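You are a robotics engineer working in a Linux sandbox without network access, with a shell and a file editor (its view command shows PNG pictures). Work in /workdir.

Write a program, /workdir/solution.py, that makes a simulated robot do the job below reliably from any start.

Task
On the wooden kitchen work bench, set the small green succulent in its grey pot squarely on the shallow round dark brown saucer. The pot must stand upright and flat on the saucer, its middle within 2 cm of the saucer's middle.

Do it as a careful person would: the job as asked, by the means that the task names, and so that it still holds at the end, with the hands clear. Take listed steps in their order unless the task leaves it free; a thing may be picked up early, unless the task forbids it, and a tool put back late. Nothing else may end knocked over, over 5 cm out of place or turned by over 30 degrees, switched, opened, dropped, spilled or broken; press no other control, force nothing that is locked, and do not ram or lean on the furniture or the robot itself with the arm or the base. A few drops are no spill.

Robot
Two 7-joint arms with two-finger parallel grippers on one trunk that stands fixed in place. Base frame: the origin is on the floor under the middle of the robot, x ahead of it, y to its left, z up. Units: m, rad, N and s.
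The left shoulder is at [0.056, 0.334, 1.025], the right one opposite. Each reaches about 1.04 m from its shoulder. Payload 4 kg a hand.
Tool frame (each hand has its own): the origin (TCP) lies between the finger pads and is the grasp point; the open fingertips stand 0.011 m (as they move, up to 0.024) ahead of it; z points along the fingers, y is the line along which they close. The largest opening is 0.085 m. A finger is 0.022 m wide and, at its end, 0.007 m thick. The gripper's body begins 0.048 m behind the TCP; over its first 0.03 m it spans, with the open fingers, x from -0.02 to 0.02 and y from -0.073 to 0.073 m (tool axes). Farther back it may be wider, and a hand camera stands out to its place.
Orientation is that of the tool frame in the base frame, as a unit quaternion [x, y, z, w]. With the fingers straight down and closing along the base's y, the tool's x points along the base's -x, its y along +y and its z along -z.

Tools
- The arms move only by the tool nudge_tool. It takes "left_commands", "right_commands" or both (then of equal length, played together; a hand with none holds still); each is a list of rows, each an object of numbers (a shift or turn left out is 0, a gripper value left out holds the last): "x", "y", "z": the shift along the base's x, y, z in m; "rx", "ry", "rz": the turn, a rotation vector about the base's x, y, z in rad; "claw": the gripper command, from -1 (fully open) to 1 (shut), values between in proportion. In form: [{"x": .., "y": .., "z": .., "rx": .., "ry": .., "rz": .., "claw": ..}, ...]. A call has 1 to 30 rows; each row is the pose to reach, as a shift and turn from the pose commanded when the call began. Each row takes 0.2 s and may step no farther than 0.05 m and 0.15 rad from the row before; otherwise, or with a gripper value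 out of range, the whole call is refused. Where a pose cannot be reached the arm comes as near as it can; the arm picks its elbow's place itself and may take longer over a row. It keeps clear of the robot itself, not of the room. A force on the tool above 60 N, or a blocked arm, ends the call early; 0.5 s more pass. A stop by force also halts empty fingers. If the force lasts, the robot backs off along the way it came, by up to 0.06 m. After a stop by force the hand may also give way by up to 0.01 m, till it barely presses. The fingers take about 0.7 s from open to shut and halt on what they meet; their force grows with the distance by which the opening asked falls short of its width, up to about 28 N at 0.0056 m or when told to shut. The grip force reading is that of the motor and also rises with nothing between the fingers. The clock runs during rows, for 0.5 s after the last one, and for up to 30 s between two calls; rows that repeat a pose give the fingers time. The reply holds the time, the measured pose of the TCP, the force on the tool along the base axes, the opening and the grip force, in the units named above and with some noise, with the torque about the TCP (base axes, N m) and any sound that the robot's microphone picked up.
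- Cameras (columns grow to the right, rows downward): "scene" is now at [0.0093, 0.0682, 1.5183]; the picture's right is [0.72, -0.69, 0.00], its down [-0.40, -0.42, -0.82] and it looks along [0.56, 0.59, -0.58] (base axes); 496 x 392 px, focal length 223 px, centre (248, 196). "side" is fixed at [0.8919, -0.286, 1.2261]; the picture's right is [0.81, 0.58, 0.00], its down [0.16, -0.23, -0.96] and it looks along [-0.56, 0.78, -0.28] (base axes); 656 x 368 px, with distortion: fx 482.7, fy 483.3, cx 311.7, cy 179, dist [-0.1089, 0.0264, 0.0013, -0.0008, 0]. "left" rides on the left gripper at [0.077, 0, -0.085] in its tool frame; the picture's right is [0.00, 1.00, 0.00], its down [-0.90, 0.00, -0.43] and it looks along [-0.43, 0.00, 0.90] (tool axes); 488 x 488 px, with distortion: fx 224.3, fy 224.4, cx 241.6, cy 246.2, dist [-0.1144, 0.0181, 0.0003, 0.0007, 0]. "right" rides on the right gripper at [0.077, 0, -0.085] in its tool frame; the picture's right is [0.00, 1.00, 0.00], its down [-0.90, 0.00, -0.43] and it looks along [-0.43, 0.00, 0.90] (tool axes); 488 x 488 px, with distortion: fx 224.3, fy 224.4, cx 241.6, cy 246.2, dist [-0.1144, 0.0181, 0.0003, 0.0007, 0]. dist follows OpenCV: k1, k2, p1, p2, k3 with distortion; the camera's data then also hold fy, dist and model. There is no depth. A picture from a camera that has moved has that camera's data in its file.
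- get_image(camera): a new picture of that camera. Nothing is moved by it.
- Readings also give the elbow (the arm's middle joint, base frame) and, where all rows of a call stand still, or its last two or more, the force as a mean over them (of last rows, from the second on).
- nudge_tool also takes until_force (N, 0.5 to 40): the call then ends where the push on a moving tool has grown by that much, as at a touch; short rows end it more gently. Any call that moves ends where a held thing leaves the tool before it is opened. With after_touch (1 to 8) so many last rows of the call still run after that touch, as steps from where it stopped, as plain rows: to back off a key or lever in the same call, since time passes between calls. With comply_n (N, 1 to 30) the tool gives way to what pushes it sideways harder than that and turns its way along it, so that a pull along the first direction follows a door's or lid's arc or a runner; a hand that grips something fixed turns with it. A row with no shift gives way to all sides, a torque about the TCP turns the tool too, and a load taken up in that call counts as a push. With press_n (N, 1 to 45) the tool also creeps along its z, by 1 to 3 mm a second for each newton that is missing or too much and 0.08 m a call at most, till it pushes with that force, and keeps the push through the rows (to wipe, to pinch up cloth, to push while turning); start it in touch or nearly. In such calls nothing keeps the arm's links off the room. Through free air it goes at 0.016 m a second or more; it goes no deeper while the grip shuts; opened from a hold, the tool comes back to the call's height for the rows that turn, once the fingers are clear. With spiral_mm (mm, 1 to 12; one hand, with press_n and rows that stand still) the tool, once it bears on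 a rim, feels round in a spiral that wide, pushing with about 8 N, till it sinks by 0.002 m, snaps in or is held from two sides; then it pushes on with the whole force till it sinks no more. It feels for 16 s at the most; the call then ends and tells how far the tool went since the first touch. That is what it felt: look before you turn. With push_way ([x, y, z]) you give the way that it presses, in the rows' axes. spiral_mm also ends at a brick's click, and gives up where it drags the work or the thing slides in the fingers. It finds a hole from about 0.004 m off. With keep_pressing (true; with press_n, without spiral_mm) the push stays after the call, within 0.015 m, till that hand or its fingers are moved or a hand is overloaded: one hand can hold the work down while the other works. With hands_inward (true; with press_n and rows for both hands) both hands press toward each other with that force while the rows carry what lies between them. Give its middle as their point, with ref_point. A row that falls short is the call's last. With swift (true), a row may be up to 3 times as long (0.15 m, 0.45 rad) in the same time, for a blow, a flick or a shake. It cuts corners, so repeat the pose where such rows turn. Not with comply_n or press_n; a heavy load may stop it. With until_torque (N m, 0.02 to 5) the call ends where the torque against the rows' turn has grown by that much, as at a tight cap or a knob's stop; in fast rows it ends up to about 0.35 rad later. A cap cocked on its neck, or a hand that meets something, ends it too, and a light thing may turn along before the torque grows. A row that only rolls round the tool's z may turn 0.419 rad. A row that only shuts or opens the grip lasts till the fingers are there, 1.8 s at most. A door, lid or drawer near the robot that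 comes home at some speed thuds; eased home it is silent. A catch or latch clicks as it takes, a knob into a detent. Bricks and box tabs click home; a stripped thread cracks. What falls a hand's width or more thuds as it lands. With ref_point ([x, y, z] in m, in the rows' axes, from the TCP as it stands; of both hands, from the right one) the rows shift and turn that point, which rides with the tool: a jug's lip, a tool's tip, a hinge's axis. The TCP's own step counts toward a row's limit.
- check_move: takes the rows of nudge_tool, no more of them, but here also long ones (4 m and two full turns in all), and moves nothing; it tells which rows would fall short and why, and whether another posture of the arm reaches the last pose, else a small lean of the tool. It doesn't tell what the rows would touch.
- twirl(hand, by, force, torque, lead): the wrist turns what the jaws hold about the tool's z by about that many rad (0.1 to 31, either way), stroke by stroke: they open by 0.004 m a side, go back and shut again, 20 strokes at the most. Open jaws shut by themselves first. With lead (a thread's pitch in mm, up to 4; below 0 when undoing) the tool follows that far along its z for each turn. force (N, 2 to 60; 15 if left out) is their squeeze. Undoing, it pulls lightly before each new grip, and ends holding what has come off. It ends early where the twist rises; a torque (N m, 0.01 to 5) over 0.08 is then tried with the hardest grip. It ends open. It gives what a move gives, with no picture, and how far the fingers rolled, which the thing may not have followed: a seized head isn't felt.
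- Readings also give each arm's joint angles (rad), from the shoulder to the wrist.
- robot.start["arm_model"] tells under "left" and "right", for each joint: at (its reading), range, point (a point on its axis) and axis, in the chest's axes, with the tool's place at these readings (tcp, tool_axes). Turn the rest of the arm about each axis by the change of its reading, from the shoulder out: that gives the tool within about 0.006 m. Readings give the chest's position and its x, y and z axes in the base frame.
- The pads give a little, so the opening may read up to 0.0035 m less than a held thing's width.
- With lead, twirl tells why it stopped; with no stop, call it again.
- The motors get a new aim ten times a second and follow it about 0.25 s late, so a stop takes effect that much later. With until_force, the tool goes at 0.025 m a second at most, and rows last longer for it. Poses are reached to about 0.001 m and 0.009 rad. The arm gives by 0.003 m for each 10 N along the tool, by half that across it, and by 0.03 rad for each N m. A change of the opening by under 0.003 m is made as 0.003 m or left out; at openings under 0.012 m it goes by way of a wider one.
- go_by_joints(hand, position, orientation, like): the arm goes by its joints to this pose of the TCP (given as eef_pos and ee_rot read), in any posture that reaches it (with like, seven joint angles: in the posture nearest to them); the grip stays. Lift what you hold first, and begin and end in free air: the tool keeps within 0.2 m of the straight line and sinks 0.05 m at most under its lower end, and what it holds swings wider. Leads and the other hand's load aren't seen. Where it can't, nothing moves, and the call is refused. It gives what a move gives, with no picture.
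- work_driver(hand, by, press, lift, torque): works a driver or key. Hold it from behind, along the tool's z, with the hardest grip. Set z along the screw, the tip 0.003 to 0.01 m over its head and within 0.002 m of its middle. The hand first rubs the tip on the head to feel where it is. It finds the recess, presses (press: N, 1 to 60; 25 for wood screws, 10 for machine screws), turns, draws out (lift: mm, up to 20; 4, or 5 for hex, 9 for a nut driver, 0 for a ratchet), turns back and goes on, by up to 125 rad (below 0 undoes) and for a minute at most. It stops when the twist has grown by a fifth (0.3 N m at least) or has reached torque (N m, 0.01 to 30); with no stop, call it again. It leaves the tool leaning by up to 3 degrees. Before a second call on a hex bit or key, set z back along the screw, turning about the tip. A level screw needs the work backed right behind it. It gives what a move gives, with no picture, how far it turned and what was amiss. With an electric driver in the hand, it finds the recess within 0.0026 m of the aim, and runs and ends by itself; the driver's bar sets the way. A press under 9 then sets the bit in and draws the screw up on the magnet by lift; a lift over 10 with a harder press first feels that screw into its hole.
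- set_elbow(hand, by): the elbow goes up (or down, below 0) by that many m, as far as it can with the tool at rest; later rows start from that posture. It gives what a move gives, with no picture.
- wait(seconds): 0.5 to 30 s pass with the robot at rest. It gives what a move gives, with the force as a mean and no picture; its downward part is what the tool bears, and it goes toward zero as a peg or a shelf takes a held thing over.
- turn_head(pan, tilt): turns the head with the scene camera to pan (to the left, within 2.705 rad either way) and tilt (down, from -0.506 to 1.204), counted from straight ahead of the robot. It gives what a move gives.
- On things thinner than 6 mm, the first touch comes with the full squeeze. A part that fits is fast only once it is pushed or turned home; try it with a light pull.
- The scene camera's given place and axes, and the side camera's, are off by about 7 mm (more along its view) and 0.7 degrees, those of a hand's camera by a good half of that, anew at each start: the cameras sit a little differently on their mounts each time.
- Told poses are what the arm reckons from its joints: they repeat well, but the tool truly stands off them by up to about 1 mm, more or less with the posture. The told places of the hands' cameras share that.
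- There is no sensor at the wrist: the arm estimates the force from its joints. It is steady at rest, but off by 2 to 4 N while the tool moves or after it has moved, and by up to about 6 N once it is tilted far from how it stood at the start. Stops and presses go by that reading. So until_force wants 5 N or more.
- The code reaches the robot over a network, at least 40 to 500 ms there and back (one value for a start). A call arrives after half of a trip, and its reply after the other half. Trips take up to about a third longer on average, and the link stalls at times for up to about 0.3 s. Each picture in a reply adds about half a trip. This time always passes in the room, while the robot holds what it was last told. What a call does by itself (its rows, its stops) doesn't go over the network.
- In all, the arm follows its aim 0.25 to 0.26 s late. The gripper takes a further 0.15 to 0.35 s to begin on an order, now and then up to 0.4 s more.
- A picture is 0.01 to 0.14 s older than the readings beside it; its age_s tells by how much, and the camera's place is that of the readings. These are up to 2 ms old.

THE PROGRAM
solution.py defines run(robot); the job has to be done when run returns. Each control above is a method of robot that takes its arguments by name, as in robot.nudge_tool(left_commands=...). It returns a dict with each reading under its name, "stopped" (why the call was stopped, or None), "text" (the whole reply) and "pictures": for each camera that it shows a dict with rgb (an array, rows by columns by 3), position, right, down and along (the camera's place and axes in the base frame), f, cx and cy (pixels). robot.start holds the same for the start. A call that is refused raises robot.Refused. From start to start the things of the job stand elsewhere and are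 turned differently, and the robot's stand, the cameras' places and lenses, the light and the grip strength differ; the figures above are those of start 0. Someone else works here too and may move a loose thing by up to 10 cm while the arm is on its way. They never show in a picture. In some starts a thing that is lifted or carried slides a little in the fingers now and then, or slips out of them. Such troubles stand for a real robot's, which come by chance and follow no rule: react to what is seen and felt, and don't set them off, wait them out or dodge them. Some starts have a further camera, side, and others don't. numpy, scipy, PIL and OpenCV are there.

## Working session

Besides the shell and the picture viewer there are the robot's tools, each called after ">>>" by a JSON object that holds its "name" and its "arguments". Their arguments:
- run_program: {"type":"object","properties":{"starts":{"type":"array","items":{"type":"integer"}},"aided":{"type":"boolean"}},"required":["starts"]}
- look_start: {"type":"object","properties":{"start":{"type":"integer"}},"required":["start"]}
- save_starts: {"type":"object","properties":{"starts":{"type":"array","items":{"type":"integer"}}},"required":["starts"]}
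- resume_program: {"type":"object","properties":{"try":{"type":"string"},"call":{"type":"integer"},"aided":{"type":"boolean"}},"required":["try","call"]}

Start 0 reads:
clock: 0.0
left_eef_pos: [0.1674, 0.6625, 1.0606]
left_ee_rot: [0.0, 1.0, 0.0, 0.0]
left_ft_force: [0.0, 0.0, 0.0]
left_wrist_torque: [0.0, 0.0, 0.0]
left_finger_gap: 0.0851
left_finger_force: 0.0
left_joint angles: [-0.764, 0.103, 0.56, 1.717, -0.056, 1.337, -1.808]
left_elbow: [0.0889, 0.3669, 1.4432]
right_eef_pos: [0.3744, 0.0424, 1.061]
right_ee_rot: [0.0, 1.0, 0.001, 0.001]
right_ft_force: [0.0, 0.0, 0.0]
right_wrist_torque: [0.0, 0.0, 0.0]
right_finger_gap: 0.0851
right_finger_force: 0.0
right_joint angles: [0.869, 0.428, 0.005, 1.264, -0.002, 1.449, 2.278]
right_elbow: [0.177, -0.1998, 1.408]
chest position: [0.0001, 0.0, 1.0248]
chest axes: [[1.0, 0.0, 0.0], [0.0, 1.0, 0.0], [0.0, 0.0, 1.0]]
head pan, tilt: [0.808, 0.618]
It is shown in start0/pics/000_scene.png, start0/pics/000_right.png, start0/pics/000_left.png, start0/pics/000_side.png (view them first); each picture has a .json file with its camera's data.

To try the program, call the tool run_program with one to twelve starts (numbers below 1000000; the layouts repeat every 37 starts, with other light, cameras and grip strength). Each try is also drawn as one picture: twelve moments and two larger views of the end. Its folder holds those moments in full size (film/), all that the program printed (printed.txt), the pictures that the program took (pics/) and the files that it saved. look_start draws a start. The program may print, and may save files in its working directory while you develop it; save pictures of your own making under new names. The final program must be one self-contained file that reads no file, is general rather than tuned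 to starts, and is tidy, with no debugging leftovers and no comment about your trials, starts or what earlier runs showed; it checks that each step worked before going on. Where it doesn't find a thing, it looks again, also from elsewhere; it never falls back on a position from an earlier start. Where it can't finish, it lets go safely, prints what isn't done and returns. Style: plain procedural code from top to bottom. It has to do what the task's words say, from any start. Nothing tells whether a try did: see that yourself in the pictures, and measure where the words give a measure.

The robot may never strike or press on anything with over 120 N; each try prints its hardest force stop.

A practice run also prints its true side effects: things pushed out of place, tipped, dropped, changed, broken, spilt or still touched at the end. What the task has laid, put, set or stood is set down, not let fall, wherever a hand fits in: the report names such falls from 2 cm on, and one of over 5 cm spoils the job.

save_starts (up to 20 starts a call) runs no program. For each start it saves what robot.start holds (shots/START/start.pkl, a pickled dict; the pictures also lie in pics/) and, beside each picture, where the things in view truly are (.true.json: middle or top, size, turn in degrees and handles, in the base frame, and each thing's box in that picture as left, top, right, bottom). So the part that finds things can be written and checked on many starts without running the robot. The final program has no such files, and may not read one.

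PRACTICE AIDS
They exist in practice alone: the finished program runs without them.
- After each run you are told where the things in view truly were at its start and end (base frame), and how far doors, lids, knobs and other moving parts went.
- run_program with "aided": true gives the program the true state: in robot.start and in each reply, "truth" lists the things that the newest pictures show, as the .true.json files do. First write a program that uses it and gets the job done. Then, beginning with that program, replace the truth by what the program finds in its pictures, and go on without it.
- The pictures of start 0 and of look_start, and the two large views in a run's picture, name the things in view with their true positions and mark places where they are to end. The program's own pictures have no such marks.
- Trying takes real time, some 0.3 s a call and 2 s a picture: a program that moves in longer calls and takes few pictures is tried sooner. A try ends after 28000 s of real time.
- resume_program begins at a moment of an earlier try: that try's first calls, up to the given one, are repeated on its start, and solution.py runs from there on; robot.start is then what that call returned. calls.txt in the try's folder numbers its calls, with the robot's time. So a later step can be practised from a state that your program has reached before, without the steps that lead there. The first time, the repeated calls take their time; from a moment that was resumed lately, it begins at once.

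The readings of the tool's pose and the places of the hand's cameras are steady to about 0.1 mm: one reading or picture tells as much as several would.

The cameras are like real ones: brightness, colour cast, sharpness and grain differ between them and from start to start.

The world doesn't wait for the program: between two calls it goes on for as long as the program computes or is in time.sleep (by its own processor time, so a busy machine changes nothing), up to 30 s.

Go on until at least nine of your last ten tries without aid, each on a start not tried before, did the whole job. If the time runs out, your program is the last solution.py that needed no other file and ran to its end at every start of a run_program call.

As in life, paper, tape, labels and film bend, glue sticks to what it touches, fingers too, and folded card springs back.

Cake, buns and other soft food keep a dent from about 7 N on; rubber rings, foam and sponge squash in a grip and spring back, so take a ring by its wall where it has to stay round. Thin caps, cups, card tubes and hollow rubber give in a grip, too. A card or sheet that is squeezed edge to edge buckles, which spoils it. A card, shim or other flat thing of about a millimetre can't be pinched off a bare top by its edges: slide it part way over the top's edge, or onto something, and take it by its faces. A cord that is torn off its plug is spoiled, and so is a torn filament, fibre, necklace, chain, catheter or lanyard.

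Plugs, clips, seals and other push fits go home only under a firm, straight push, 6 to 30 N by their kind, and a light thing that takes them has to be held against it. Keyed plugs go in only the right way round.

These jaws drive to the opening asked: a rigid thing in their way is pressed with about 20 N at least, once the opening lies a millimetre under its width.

```bash
cd /workdir; ls -laR . | head -60; for f in start0/pics/*.json; do echo $f; cat $f; echo; done; nproc; free -g; python3 -V
```

```text
.:
total 16
drwxr-xr-x  4 agent agent 4096 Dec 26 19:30 .
drwxr-xr-x 22 root  root  4096 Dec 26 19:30 ..
drwxr-xr-x  2 agent agent 4096 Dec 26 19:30 pics
drwxr-xr-x  3 agent agent 4096 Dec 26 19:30 start0

./pics:
total 8
drwxr-xr-x 2 agent agent 4096 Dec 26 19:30 .
drwxr-xr-x 4 agent agent 4096 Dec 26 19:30 ..

./start0:
total 12
drwxr-xr-x 3 agent agent 4096 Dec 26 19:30 .
drwxr-xr-x 4 agent agent 4096 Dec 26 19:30 ..
drwxr-xr-x 2 agent agent 4096 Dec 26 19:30 pics

./start0/pics:
total 1336
drwxr-xr-x 2 agent agent   4096 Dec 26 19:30 .
drwxr-xr-x 3 agent agent   4096 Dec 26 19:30 ..
-rw-r--r-- 1 agent agent    274 Jan  1  1970 000_left.json
-rw-r--r-- 1 agent agent 348462 Jan  1  1970 000_left.png
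-rw-r--r-- 1 agent agent    272 Jan  1  1970 000_right.json
-rw-r--r-- 1 agent agent 342283 Jan  1  1970 000_right.png
-rw-r--r-- 1 agent agent    198 Jan  1  1970 000_scene.json
-rw-r--r-- 1 agent agent 316145 Jan  1  1970 000_scene.png
-rw-r--r-- 1 agent agent    276 Jan  1  1970 000_side.json
-rw-r--r-- 1 agent agent 326953 Jan  1  1970 000_side.png
start0/pics/000_left.json
{"position": [0.0904, 0.6632, 1.1444], "right": [-0.0014, 1.0, -0.0003], "down": [0.9032, 0.0014, 0.4291], "along": [0.4291, 0.0003, -0.9032], "f": 224.3, "cx": 241.6, "cy": 246.2, "fy": 224.4, "dist": [-0.1144, 0.0181, 0.0003, 0.0007, 0], "model": "radial", "age_s": 0.042}
start0/pics/000_right.json
{"position": [0.2973, 0.042, 1.1448], "right": [-0.0006, 1.0, 0.0022], "down": [0.9026, -0.0004, 0.4306], "along": [0.4306, 0.0023, -0.9026], "f": 224.3, "cx": 241.6, "cy": 246.2, "fy": 224.4, "dist": [-0.1144, 0.0181, 0.0003, 0.0007, 0], "model": "radial", "age_s": 0.04}
start0/pics/000_scene.json
{"position": [0.0093, 0.0682, 1.5183], "right": [0.7225, -0.6914, 0.0], "down": [-0.4005, -0.4186, -0.8151], "along": [0.5635, 0.5889, -0.5793], "f": 222.7, "cx": 248.0, "cy": 196.0, "age_s": 0.035}
start0/pics/000_side.json
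{"position": [0.8919, -0.286, 1.2261], "right": [0.8138, 0.5811, 0.0], "down": [0.1626, -0.2277, -0.9601], "along": [-0.5579, 0.7813, -0.2798], "f": 482.7, "cx": 311.7, "cy": 179.0, "fy": 483.3, "dist": [-0.1089, 0.0264, 0.0013, -0.0008, 0], "model": "radial", "age_s": 0.101}
2
               total        used        free      shared  buff/cache   available
Mem:               3           0           3           0           0           3
Swap:              0           0           0
Python 3.13.15
```

View /workdir/start0/pics/000_scene.png

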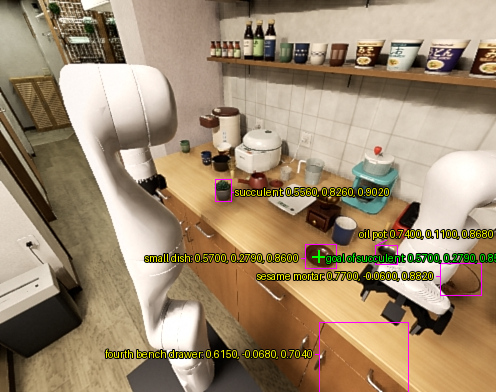

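View /workdir/start0/pics/000_right.png

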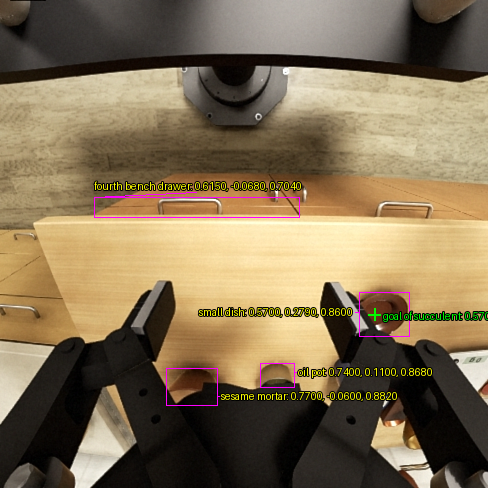

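View /workdir/start0/pics/000_left.png

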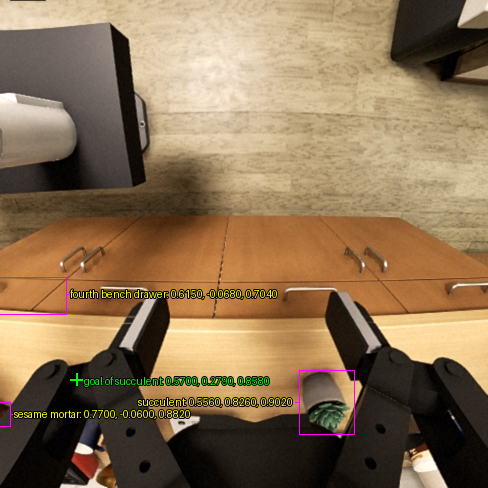

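View /workdir/start0/pics/000_side.png

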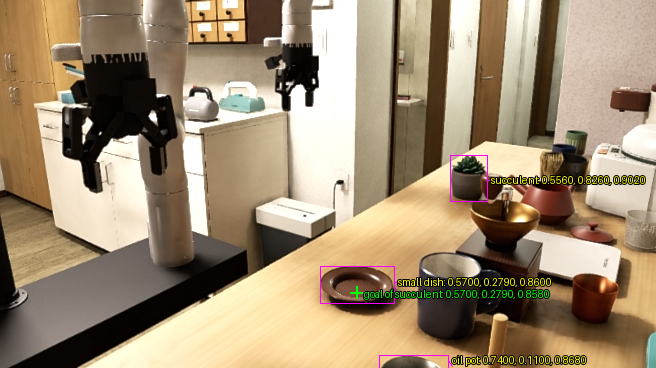

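>>> {"name": "save_starts", "arguments": {"starts": [0,1,2,3,4,5,6,7,8,9,10,11,12,13,14,15,16,17,18,19]}}

```text
shots/0: start.pkl, pics/000_scene.true.json, pics/000_right.true.json, pics/000_left.true.json, pics/000_side.true.json
shots/1: start.pkl, pics/000_scene.true.json, pics/000_right.true.json, pics/000_left.true.json, pics/000_side.true.json
shots/2: start.pkl, pics/000_scene.true.json, pics/000_right.true.json, pics/000_left.true.json, pics/000_side.true.json
shots/3: start.pkl, pics/000_scene.true.json, pics/000_right.true.json, pics/000_left.true.json, pics/000_side.true.json
shots/4: start.pkl, pics/000_scene.true.json, pics/000_right.true.json, pics/000_left.true.json, pics/000_side.true.json
shots/5: start.pkl, pics/000_scene.true.json, pics/000_right.true.json, pics/000_left.true.json, pics/000_side.true.json
shots/6: start.pkl, pics/000_scene.true.json, pics/000_right.true.json, pics/000_left.true.json, pics/000_side.true.json
shots/7: start.pkl, pics/000_scene.true.json, pics/000_right.true.json, pics/000_left.true.json, pics/000_side.true.json
shots/8: start.pkl, pics/000_scene.true.json, pics/000_right.true.json, pics/000_left.true.json, pics/000_side.true.json
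shots/9: start.pkl, pics/000_scene.true.json, pics/000_right.true.json, pics/000_left.true.json, pics/000_side.true.json
shots/10: start.pkl, pics/000_scene.true.json, pics/000_right.true.json, pics/000_left.true.json, pics/000_side.true.json
shots/11: start.pkl, pics/000_scene.true.json, pics/000_right.true.json, pics/000_left.true.json, pics/000_side.true.json
shots/12: start.pkl, pics/000_scene.true.json, pics/000_right.true.json, pics/000_left.true.json, pics/000_side.true.json
shots/13: start.pkl, pics/000_scene.true.json, pics/000_right.true.json, pics/000_left.true.json, pics/000_side.true.json
shots/14: start.pkl, pics/000_scene.true.json, pics/000_right.true.json, pics/000_left.true.json, pics/000_side.true.json
shots/15: start.pkl, pics/000_scene.true.json, pics/000_right.true.json, pics/000_left.true.json, pics/000_side.true.json
shots/16: start.pkl, pics/000_scene.true.json, pics/000_right.true.json, pics/000_left.true.json, pics/000_side.true.json
shots/17: start.pkl, pics/000_scene.true.json, pics/000_right.true.json, pics/000_left.true.json, pics/000_side.true.json
shots/18: start.pkl, pics/000_scene.true.json, pics/000_right.true.json, pics/000_left.true.json, pics/000_side.true.json
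shots/19: start.pkl, pics/000_scene.true.json, pics/000_right.true.json, pics/000_left.true.json, pics/000_side.true.json
```

```bash
cd /workdir; ls -R shots/0 shots/1; cat shots/0/pics/*.true.json; python3 -c "
import pickle,numpy as np
s=pickle.load(open('shots/0/start.pkl','rb'))
for k,v in s.items():
    if k=='pictures':
        for c,p in v.items(): print(c,{a:(b if a!='rgb' else b.shape) for a,b in p.items()})
    else: print(k,repr(v))
"; pip list 2>/dev/null
```

```text
shots/0:
pics
start.pkl

shots/0/pics:
000_left.json
000_left.png
000_left.true.json
000_right.json
000_right.png
000_right.true.json
000_scene.json
000_scene.png
000_scene.true.json
000_side.json
000_side.png
000_side.true.json

shots/1:
pics
start.pkl

shots/1/pics:
000_left.json
000_left.png
000_left.true.json
000_right.json
000_right.png
000_right.true.json
000_scene.json
000_scene.png
000_scene.true.json
000_side.json
000_side.png
000_side.true.json
{"time_s": 0.0, "things": [{"name": "succulent", "centre": [0.556, 0.826, 0.902], "size": [0.084, 0.084, 0.105], "yaw": -104.0, "tilt": 0, "foot_top_z": [0.85, 0.955], "box": [299, 370, 354, 434]}, {"name": "small dish", "centre": [0.57, 0.279, 0.86], "size": [0.11, 0.105, 0.019], "yaw": 123.0, "tilt": 0, "foot_top_z": [0.85, 0.869]}, {"name": "oil pot", "centre": [0.74, 0.11, 0.868], "size": [0.07, 0.067, 0.035], "yaw": 0.0, "tilt": 0, "foot_top_z": [0.85, 0.885]}, {"name": "fourth bench drawer", "centre": [0.615, -0.068, 0.704], "handles": [[0.401, -0.067, 0.722]], "moves": "slides", "axis": [-1.0, 0.0, 0.0], "now": 0.0, "shut_open": [0.0, 0.4], "box": [-14, 277, 66, 314]}, {"name": "sesame mortar", "centre": [0.77, -0.06, 0.882], "size": [0.14, 0.14, 0.065], "yaw": 0.0, "tilt": 0, "foot_top_z": [0.85, 0.915], "box": [-7, 402, 10, 426]}]}{"time_s":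 0.0, "things": [{"name": "succulent", "centre": [0.556, 0.826, 0.902], "size": [0.084, 0.084, 0.105], "yaw": -104.0, "tilt": 0, "foot_top_z": [0.85, 0.955]}, {"name": "small dish", "centre": [0.57, 0.279, 0.86], "size": [0.11, 0.105, 0.019], "yaw": 123.0, "tilt": 0, "foot_top_z": [0.85, 0.869], "box": [359, 292, 409, 336]}, {"name": "oil pot", "centre": [0.74, 0.11, 0.868], "size": [0.07, 0.067, 0.035], "yaw": 0.0, "tilt": 0, "foot_top_z": [0.85, 0.885], "box": [260, 363, 294, 387]}, {"name": "fourth bench drawer", "centre": [0.615, -0.068, 0.704], "handles": [[0.401, -0.067, 0.722]], "moves": "slides", "axis": [-1.0, 0.0, 0.0], "now": 0.0, "shut_open": [0.0, 0.4], "box": [94, 197, 299, 217]}, {"name": "sesame mortar", "centre": [0.77, -0.06, 0.882], "size": [0.14, 0.14, 0.065], "yaw": 0.0, "tilt": 0, "foot_top_z": [0.85, 0.915], "box": [166, 368, 217, 405]}]}{"time_s": 0.0, "things": [{"name": "succulent", "centre": [0.556, 0.826, 0.902], "size": [0.084, 0.084, 0.105], "yaw": -104.0, "tilt": 0, "foot_top_z": [0.85, 0.955], "box": [215, 179, 231, 201]}, {"name": "small dish", "centre": [0.57, 0.279, 0.86], "size": [0.11, 0.105, 0.019], "yaw": 123.0, "tilt": 0, "foot_top_z": [0.85, 0.869], "box": [305, 244, 336, 268]}, {"name": "oil pot", "centre": [0.74, 0.11, 0.868], "size": [0.07, 0.067, 0.035], "yaw": 0.0, "tilt": 0, "foot_top_z": [0.85, 0.885], "box": [375, 245, 397, 264]}, {"name": "fourth bench drawer", "centre": [0.615, -0.068, 0.704], "handles": [[0.401, -0.067, 0.722]], "moves": "slides", "axis": [-1.0, 0.0, 0.0], "now": 0.0, "shut_open": [0.0, 0.4], "box": [319, 322, 408, 392]}, {"name": "sesame mortar", "centre": [0.77, -0.06, 0.882], "size": [0.14, 0.14, 0.065], "yaw": 0.0, "tilt": 0, "foot_top_z": [0.85, 0.915], "box": [440, 263, 481, 295]}]}{"time_s": 0.0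, "things": [{"name": "succulent", "centre": [0.556, 0.826, 0.902], "size": [0.084, 0.084, 0.105], "yaw": -104.0, "tilt": 0, "foot_top_z": [0.85, 0.955], "box": [450, 155, 487, 201]}, {"name": "small dish", "centre": [0.57, 0.279, 0.86], "size": [0.11, 0.105, 0.019], "yaw": 123.0, "tilt": 0, "foot_top_z": [0.85, 0.869], "box": [320, 266, 394, 303]}, {"name": "oil pot", "centre": [0.74, 0.11, 0.868], "size": [0.07, 0.067, 0.035], "yaw": 0.0, "tilt": 0, "foot_top_z": [0.85, 0.885], "box": [379, 355, 448, 387]}, {"name": "fourth bench drawer", "centre": [0.615, -0.068, 0.704], "handles": [[0.401, -0.067, 0.722]], "moves": "slides", "axis": [-1.0, 0.0, 0.0], "now": 0.0, "shut_open": [0.0, 0.4]}, {"name": "sesame mortar", "centre": [0.77, -0.06, 0.882], "size": [0.14, 0.14, 0.065], "yaw": 0.0, "tilt": 0, "foot_top_z": [0.85, 0.915]}]}stopped None
text 'clock: 0.0\nleft_eef_pos: [0.1674, 0.6625, 1.0606]\nleft_ee_rot: [0.0, 1.0, 0.0, 0.0]\nleft_ft_force: [0.0, 0.0, 0.0]\nleft_wrist_torque: [0.0, 0.0, 0.0]\nleft_finger_gap: 0.0851\nleft_finger_force: 0.0\nleft_joint angles: [-0.764, 0.103, 0.56, 1.717, -0.056, 1.337, -1.808]\nleft_elbow: [0.0889, 0.3669, 1.4432]\nright_eef_pos: [0.3744, 0.0424, 1.061]\nright_ee_rot: [0.0, 1.0, 0.001, 0.001]\nright_ft_force: [0.0, 0.0, 0.0]\nright_wrist_torque: [0.0, 0.0, 0.0]\nright_finger_gap: 0.0851\nright_finger_force: 0.0\nright_joint angles: [0.869, 0.428, 0.005, 1.264, -0.002, 1.449, 2.278]\nright_elbow: [0.177, -0.1998, 1.408]\nchest position: [0.0001, 0.0, 1.0248]\nchest axes: [[1.0, 0.0, 0.0], [0.0, 1.0, 0.0], [0.0, 0.0, 1.0]]\nhead pan, tilt: [0.808, 0.618]'
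clock 0.0
left_eef_pos [0.1674, 0.6625, 1.0606]
left_ee_rot [0.0, 1.0, 0.0, 0.0]
left_ft_force [0.0, 0.0, 0.0]
left_wrist_torque [0.0, 0.0, 0.0]
left_finger_gap 0.0851
left_finger_force 0.0
left_joint angles [-0.764, 0.103, 0.56, 1.717, -0.056, 1.337, -1.808]
left_elbow [0.0889, 0.3669, 1.4432]
right_eef_pos [0.3744, 0.0424, 1.061]
right_ee_rot [0.0, 1.0, 0.001, 0.001]
right_ft_force [0.0, 0.0, 0.0]
right_wrist_torque [0.0, 0.0, 0.0]
right_finger_gap 0.0851
right_finger_force 0.0
right_joint angles [0.869, 0.428, 0.005, 1.264, -0.002, 1.449, 2.278]
right_elbow [0.177, -0.1998, 1.408]
chest position [0.0001, 0.0, 1.0248]
chest axes [[1.0, 0.0, 0.0], [0.0, 1.0, 0.0], [0.0, 0.0, 1.0]]
head pan, tilt [0.808, 0.618]
scene {'position': array([0.0093, 0.0682, 1.5183]), 'right': array([ 0.7225, -0.6914,  0.    ]), 'down': array([-0.4005, -0.4186, -0.8151]), 'along': array([ 0.5635,  0.5889, -0.5793]), 'f': 222.7, 'cx': 248.0, 'cy': 196.0, 'age_s': 0.035, 'rgb': (392, 496, 3)}
right {'position': array([0.2973, 0.042 , 1.1448]), 'right': array([-6.0e-04,  1.0e+00,  2.2e-03]), 'down': array([ 9.026e-01, -4.000e-04,  4.306e-01]), 'along': array([ 0.4306,  0.0023, -0.9026]), 'f': 224.3, 'cx': 241.6, 'cy': 246.2, 'fy': 224.4, 'dist': array([-0.1144,  0.0181,  0.0003,  0.0007,  0.    ]), 'model': 'radial', 'age_s': 0.04, 'rgb': (488, 488, 3)}
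left {'position': array([0.0904, 0.6632, 1.1444]), 'right': array([-1.4e-03,  1.0e+00, -3.0e-04]), 'down': array([0.9032, 0.0014, 0.4291]), 'along': array([ 4.291e-01,  3.000e-04, -9.032e-01]), 'f': 224.3, 'cx': 241.6, 'cy': 246.2, 'fy': 224.4, 'dist': array([-0.1144,  0.0181,  0.0003,  0.0007,  0.    ]), 'model': 'radial', 'age_s': 0.042, 'rgb': (488, 488, 3)}
side {'position': array([ 0.8919, -0.286 ,  1.2261]), 'right': array([0.8138, 0.5811, 0.    ]), 'down': array([ 0.1626, -0.2277, -0.9601]), 'along': array([-0.5579,  0.7813, -0.2798]), 'f': 482.7, 'cx': 311.7, 'cy': 179.0, 'fy': 483.3, 'dist': array([-0.1089,  0.0264,  0.0013, -0.0008,  0.    ]), 'model': 'radial', 'age_s': 0.101, 'rgb': (368, 656, 3)}
arm_model {'left': {'at': [-0.76376, 0.10315, 0.56025, 1.7174, -0.05603, 1.3371, -1.80764], 'range': [[-3.05433, 3.05433], [-2.19911, 2.19911], [-3.05433, 3.05433], [0.03491, 2.53073], [-3.05433, 3.05433], [-2.04204, 2.04204], [-3.05433, 3.05433]], 'point': [[0.06, 0.33, -0.1284], [0.0563, 0.3339, 0.0], [0.0675, 0.3535, 0.2093], [0.0893, 0.3669, 0.4182], [0.1429, 0.5624, 0.3696], [0.1672, 0.6626, 0.345], [0.1673, 0.6625, 0.1776]], 'axis': [[0.0, 0.0, -1.0], [-0.6917, 0.7222, 0.0], [0.0743, 0.0712, 0.9947], [-0.9677, 0.2462, 0.0547], [0.2276, 0.9458, -0.2316], [-0.9722, 0.234, 0.0003], [-0.0003, -0.0001, -1.0]], 'slides': [False, False, False, False, False, False, False], 'tcp': [0.1673, 0.6625, 0.0355], 'tool_axes': [[-1.0, -0.0006, 0.0003], [-0.0006, 1.0, -0.0001], [-0.0003, -0.0001, -1.0]]}, 'right': {'at': [0.86952, 0.42691, 0.00471, 1.26275, -0.00244, 1.44915, 2.27678], 'range': [[-3.05433, 3.05433], [-2.19911, 2.19911], [-3.05433, 3.05433], [0.03491, 2.53073], [-3.05433, 3.05433], [-2.04204, 2.04204], [-3.05433, 3.05433]], 'point': [[0.06, -0.33, -0.1284], [0.0641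, -0.3335, 0.0], [0.1252, -0.271, 0.1915], [0.1765, -0.2003, 0.383], [0.3059, -0.0387, 0.3582], [0.374, 0.0415, 0.3457], [0.3741, 0.042, 0.1782]], 'axis': [[0.0, 0.0, 1.0], [-0.7641, 0.6451, 0.0], [-0.2672, -0.3164, -0.9102], [-0.7613, 0.6484, -0.0019], [-0.644, -0.7558, 0.1187], [-0.7611, 0.6486, 0.0004], [-0.0014, -0.0023, 1.0]], 'slides': [False, False, False, False, False, False, False], 'tcp': [0.3743, 0.0423, 0.0362], 'tool_axes': [[-1.0, -0.0003, -0.0014], [-0.0003, 1.0, 0.0023], [0.0014, 0.0023, -1.0]]}}
```

```bash
cd /workdir; python3 -c "
import pickle,json,numpy as np,glob
for i in range(20):
    s=pickle.load(open(f'shots/{i}/start.pkl','rb'))
    T={}
    for f in glob.glob(f'shots/{i}/pics/*.true.json'):
        for t in json.load(open(f))['things']: T[t['name']]=t
    print(i,list(s['pictures']),s['left_eef_pos'],s['right_eef_pos'],s['head pan, tilt'],s['chest position'],s['chest axes'][0])
    for n,t in T.items(): print('    ',n,t['centre'],t.get('size'),t.get('yaw'),t.get('foot_top_z'))
"; python3 -c "
import cv2,scipy,numpy,PIL; print(cv2.__version__,scipy.__version__,numpy.__version__,PIL.__version__)
import pkgutil; print([m.name for m in pkgutil.iter_modules() if 'site-packages' in str(m.module_finder) or 'dist-packages' in str(m.module_finder)])"
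python3 -c "
from PIL import Image
ims=[Image.open(f'shots/{i}/pics/000_scene.png') for i in range(20)]
for k in range(2):
    W=Image.new('RGB',(500*4,400*3))
    for j,im in enumerate(ims[k*10:k*10+10]): W.paste(im,((j%4)*500,(j//4)*400))
    W.save(f'/tmp/m{k}.png')
print([im.size for im in ims])
"
```

```text
0 ['scene', 'right', 'left', 'side'] [0.1674, 0.6625, 1.0606] [0.3744, 0.0424, 1.061] [0.808, 0.618] [0.0001, 0.0, 1.0248] [1.0, 0.0, 0.0]
     succulent [0.556, 0.826, 0.902] [0.084, 0.084, 0.105] -104.0 [0.85, 0.955]
     small dish [0.57, 0.279, 0.86] [0.11, 0.105, 0.019] 123.0 [0.85, 0.869]
     oil pot [0.74, 0.11, 0.868] [0.07, 0.067, 0.035] 0.0 [0.85, 0.885]
     fourth bench drawer [0.615, -0.068, 0.704] None None None
     sesame mortar [0.77, -0.06, 0.882] [0.14, 0.14, 0.065] 0.0 [0.85, 0.915]
1 ['scene', 'right', 'left', 'side'] [0.2996, 0.4529, 1.0881] [0.3745, 0.0365, 1.1029] [0.62, 0.737] [0.0002, -0.0, 1.0248] [1.0, 0.0, 0.0]
     succulent [0.534, 0.681, 0.902] [0.084, 0.084, 0.105] -71.0 [0.85, 0.955]
     small dish [0.504, 0.409, 0.86] [0.11, 0.105, 0.019] 29.0 [0.85, 0.869]
2 ['scene', 'right', 'left', 'side'] [0.4258, 0.1743, 1.1006] [0.4145, -0.1992, 1.1369] [0.016, 0.562] [-0.0, -0.0001, 1.0248] [1.0, 0.0, 0.0]
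     succulent [0.96, 0.177, 0.902] [0.084, 0.084, 0.105] 122.0 [0.85, 0.955]
     small dish [0.647, -0.206, 0.86] [0.11, 0.105, 0.019] 80.0 [0.85, 0.869]
     coffee mill crank [0.79, -0.412, 1.039] None None None
3 ['scene', 'right', 'left', 'side'] [0.354, 0.412, 1.1667] [0.3743, 0.0329, 1.1177] [0.642, 0.873] [-0.0002, 0.0, 1.0248] [1.0, 0.0, 0.0]
     succulent [0.472, 0.648, 0.902] [0.084, 0.084, 0.105] 74.0 [0.85, 0.955]
     small dish [0.605, 0.464, 0.86] [0.11, 0.105, 0.019] 76.0 [0.85, 0.869]
     coffee mill crank [0.75, 0.267, 1.039] None None None
     oil pot [0.74, 0.06, 0.868] [0.07, 0.067, 0.035] 0.0 [0.85, 0.885]
4 ['scene', 'right', 'left', 'side'] [0.4384, 0.1381, 1.1124] [0.4102, -0.2079, 1.1548] [-0.316, 0.572] [-0.0001, 0.0001, 1.025] [1.0, 0.0004, 0.0]
     succulent [0.935, 0.102, 0.902] [0.084, 0.084, 0.105] 82.0 [0.85, 0.955]
     small dish [0.683, -0.135, 0.86] [0.11, 0.105, 0.019] 67.0 [0.85, 0.869]
     coffee mill crank [0.825, -0.306, 1.039] None None None
5 ['scene', 'right', 'left', 'side'] [0.4218, 0.1841, 1.1543] [0.3531, -0.1294, 1.158] [-0.017, 0.703] [-0.0, 0.0001, 1.0247] [1.0, 0.0004, 0.0]
     succulent [0.989, 0.191, 0.902] [0.084, 0.084, 0.105] -61.0 [0.85, 0.955]
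     small dish [0.735, -0.079, 0.86] [0.11, 0.105, 0.019] 37.0 [0.85, 0.869]
6 ['scene', 'right', 'left', 'side'] [0.4194, 0.1882, 1.0828] [0.4161, -0.1948, 1.0997] [-0.148, 0.578] [0.0001, -0.0001, 1.0248] [1.0, 0.0004, 0.0]
     succulent [0.912, 0.157, 0.902] [0.084, 0.084, 0.105] -51.0 [0.85, 0.955]
     small dish [0.73, -0.151, 0.86] [0.11, 0.105, 0.019] 18.0 [0.85, 0.869]
     coffee mill crank [0.755, -0.377, 1.039] None None None
     mug [0.715, -0.387, 0.895] [0.117, 0.078, 0.09] -5.0 [0.85, 0.94]
     coffee mill hopper [0.799, -0.332, 0.969] [0.096, 0.091, 0.042] -135.0 [0.947, 0.99]
     oil pot [0.601, -0.516, 0.868] [0.07, 0.067, 0.035] -45.0 [0.85, 0.885]
7 ['scene', 'right', 'left', 'side'] [0.3992, 0.228, 1.1268] [0.4145, -0.1997, 1.1598] [-0.044, 0.806] [-0.0002, 0.0, 1.025] [1.0, 0.0004, 0.0]
     succulent [0.969, 0.061, 0.902] [0.084, 0.084, 0.105] 114.0 [0.85, 0.955]
     small dish [0.785, -0.007, 0.86] [0.11, 0.105, 0.019] 20.0 [0.85, 0.869]
     coffee mill crank [0.79, -0.412, 1.039] None None None
8 ['scene', 'right', 'left', 'side'] [0.4432, 0.1237, 1.0603] [0.3413, -0.1583, 1.178] [-0.017, 0.819] [-0.0001, -0.0002, 1.0248] [1.0, 0.0004, 0.0]
     succulent [0.95, 0.116, 0.902] [0.084, 0.084, 0.105] -74.0 [0.85, 0.955]
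     small dish [0.594, -0.182, 0.86] [0.11, 0.105, 0.019] -164.0 [0.85, 0.869]
9 ['scene', 'right', 'left', 'side'] [0.4205, 0.1862, 1.1133] [0.351, -0.1365, 1.1533] [-0.091, 0.663] [0.0002, -0.0001, 1.0248] [1.0, 0.0, 0.0]
     succulent [1.008, 0.21, 0.902] [0.084, 0.084, 0.105] 41.0 [0.85, 0.955]
     small dish [0.726, -0.17, 0.86] [0.11, 0.105, 0.019] 133.0 [0.85, 0.869]
10 ['scene', 'right', 'left', 'side'] [0.4332, 0.1529, 1.099] [0.3977, -0.2305, 1.1355] [0.103, 0.761] [-0.0, -0.0, 1.0249] [1.0, 0.0, 0.0]
     succulent [0.797, 0.046, 0.902] [0.084, 0.084, 0.105] -36.0 [0.85, 0.955]
     small dish [0.641, -0.177, 0.86] [0.11, 0.105, 0.019] 41.0 [0.85, 0.869]
     coffee mill crank [0.79, -0.341, 1.039] None None None
     mug [0.75, -0.352, 0.895] [0.117, 0.078, 0.09] -5.0 [0.85, 0.94]
     oil pot [0.636, -0.481, 0.868] [0.07, 0.067, 0.035] -45.0 [0.85, 0.885]
11 ['scene', 'right', 'left', 'side'] [0.4415, 0.128, 1.0819] [0.374, -0.2679, 1.1524] [0.054, 0.906] [0.0, 0.0001, 1.0247] [1.0, 0.0004, 0.0]
     succulent [0.752, -0.049, 0.902] [0.084, 0.084, 0.105] -38.0 [0.85, 0.955]
     small dish [0.606, -0.213, 0.86] [0.11, 0.105, 0.019] -93.0 [0.85, 0.869]
12 ['scene', 'right', 'left', 'side'] [0.3564, 0.5257, 1.0985] [0.376, 0.0186, 1.0959] [0.721, 0.784] [0.0, 0.0001, 1.0248] [1.0, 0.0, 0.0]
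     succulent [0.441, 0.492, 0.902] [0.084, 0.084, 0.105] -119.0 [0.85, 0.955]
     small dish [0.511, 0.336, 0.86] [0.11, 0.105, 0.019] 73.0 [0.85, 0.869]
     kitchen scale tare button [0.709, 0.51, 0.869] None None None
     coffee mill hopper [0.75, 0.38, 0.969] [0.096, 0.091, 0.042] -90.0 [0.947, 0.99]
     oil pot [0.74, 0.11, 0.868] [0.07, 0.067, 0.035] 0.0 [0.85, 0.885]
     coffee mill crank [0.75, 0.317, 1.039] None None None
13 ['scene', 'right', 'left', 'side'] [0.4512, 0.088, 1.1161] [0.4517, -0.3014, 1.0978] [-0.021, 0.66] [0.0, 0.0001, 1.0248] [1.0, 0.0004, 0.0]
     succulent [0.822, -0.085, 0.902] [0.084, 0.084, 0.105] -15.0 [0.85, 0.955]
     small dish [0.637, -0.167, 0.86] [0.11, 0.105, 0.019] -81.0 [0.85, 0.869]
     coffee mill crank [0.79, -0.341, 1.039] None None None
     oil pot [0.637, -0.481, 0.868] [0.07, 0.067, 0.035] -45.0 [0.85, 0.885]
     mug [0.751, -0.351, 0.895] [0.117, 0.078, 0.09] -5.0 [0.85, 0.94]
     oil mop [0.718, -0.498, 0.904] [0.036, 0.036, 0.108] -45.0 [0.85, 0.958]
     sesame mortar [0.538, -0.622, 0.882] [0.14, 0.14, 0.065] -45.0 [0.85, 0.915]
     coffee mill hopper [0.835, -0.297, 0.969] [0.096, 0.091, 0.042] -135.0 [0.947, 0.99]
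     coffee mill drawer [0.827, -0.289, 0.882] None None None
     coffee mill [0.835, -0.297, 0.898] [0.1, 0.1, 0.097] -135.0 [0.85, 0.947]
     fourth bench drawer [0.423, -0.518, 0.704] None None None
14 ['scene', 'right', 'left', 'side'] [0.4194, 0.1878, 1.1611] [0.405, -0.2178, 1.1204] [-0.131, 0.857] [-0.0, 0.0, 1.0249] [1.0, 0.0004, 0.0]
     succulent [0.886, 0.045, 0.902] [0.084, 0.084, 0.105] 156.0 [0.85, 0.955]
     small dish [0.702, -0.147, 0.86] [0.11, 0.105, 0.019] 164.0 [0.85, 0.869]
     coffee mill crank [0.79, -0.341, 1.039] None None None
     mug [0.751, -0.351, 0.895] [0.117, 0.078, 0.09] -5.0 [0.85, 0.94]
     oil pot [0.637, -0.481, 0.868] [0.07, 0.067, 0.035] -45.0 [0.85, 0.885]
15 ['scene', 'right', 'left', 'side'] [0.3573, 0.1173, 1.1763] [0.339, -0.1635, 1.1827] [0.218, 0.771] [-0.0, 0.0001, 1.025] [1.0, 0.0004, 0.0]
     succulent [0.895, -0.022, 0.902] [0.084, 0.084, 0.105] -156.0 [0.85, 0.955]
     small dish [0.704, -0.135, 0.86] [0.11, 0.105, 0.019] 129.0 [0.85, 0.869]
16 ['scene', 'right', 'left', 'side'] [0.4352, 0.1484, 1.095] [0.4378, -0.1398, 1.0841] [0.269, 0.642] [-0.0, 0.0002, 1.0247] [1.0, 0.0004, 0.0]
     succulent [0.827, 0.081, 0.902] [0.084, 0.084, 0.105] 152.0 [0.85, 0.955]
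     small dish [0.842, -0.087, 0.86] [0.11, 0.105, 0.019] 32.0 [0.85, 0.869]
     coffee mill crank [0.79, -0.341, 1.039] None None None
     mug [0.751, -0.351, 0.895] [0.117, 0.078, 0.09] -5.0 [0.85, 0.94]
     coffee mill hopper [0.835, -0.297, 0.969] [0.096, 0.091, 0.042] -135.0 [0.947, 0.99]
17 ['scene', 'right', 'left', 'side'] [0.168, 0.663, 1.1409] [0.3743, 0.0373, 1.0605] [0.759, 0.632] [-0.0001, -0.0001, 1.0247] [1.0, 0.0, 0.0]
     succulent [0.649, 0.803, 0.902] [0.084, 0.084, 0.105] -40.0 [0.85, 0.955]
     small dish [0.561, 0.282, 0.86] [0.11, 0.105, 0.019] 119.0 [0.85, 0.869]
18 ['scene', 'right', 'left', 'side'] [0.417, 0.1936, 1.1122] [0.361, -0.1056, 1.1449] [0.182, 0.679] [-0.0001, -0.0002, 1.0247] [1.0, 0.0, 0.0]
     succulent [0.807, 0.26, 0.902] [0.084, 0.084, 0.105] 1.0 [0.85, 0.955]
     small dish [0.795, -0.212, 0.86] [0.11, 0.105, 0.019] -86.0 [0.85, 0.869]
19 ['scene', 'right', 'left', 'side'] [0.3582, 0.1126, 1.1898] [0.3488, -0.1403, 1.1678] [-0.311, 0.974] [0.0001, 0.0002, 1.0248] [1.0, 0.0, 0.0]
     succulent [0.84, 0.091, 0.902] [0.084, 0.084, 0.105] 124.0 [0.85, 0.955]
     small dish [0.592, -0.12, 0.86] [0.11, 0.105, 0.019] -145.0 [0.85, 0.869]
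4.12.0 1.16.1 2.3.5 12.3.0
['OpenGL', 'PIL', 'absl', 'etils', 'fsspec', 'glfw', 'importlib_resources', 'mujoco', 'numpy', 'scipy', 'typing_extensions', 'zipp']
[(496, 392), (496, 392), (496, 392), (496, 392), (496, 392), (496, 392), (496, 392), (496, 392), (496, 392), (496, 392), (496, 392), (496, 392), (496, 392), (496, 392), (496, 392), (496, 392), (496, 392), (496, 392), (496, 392), (496, 392)]
```

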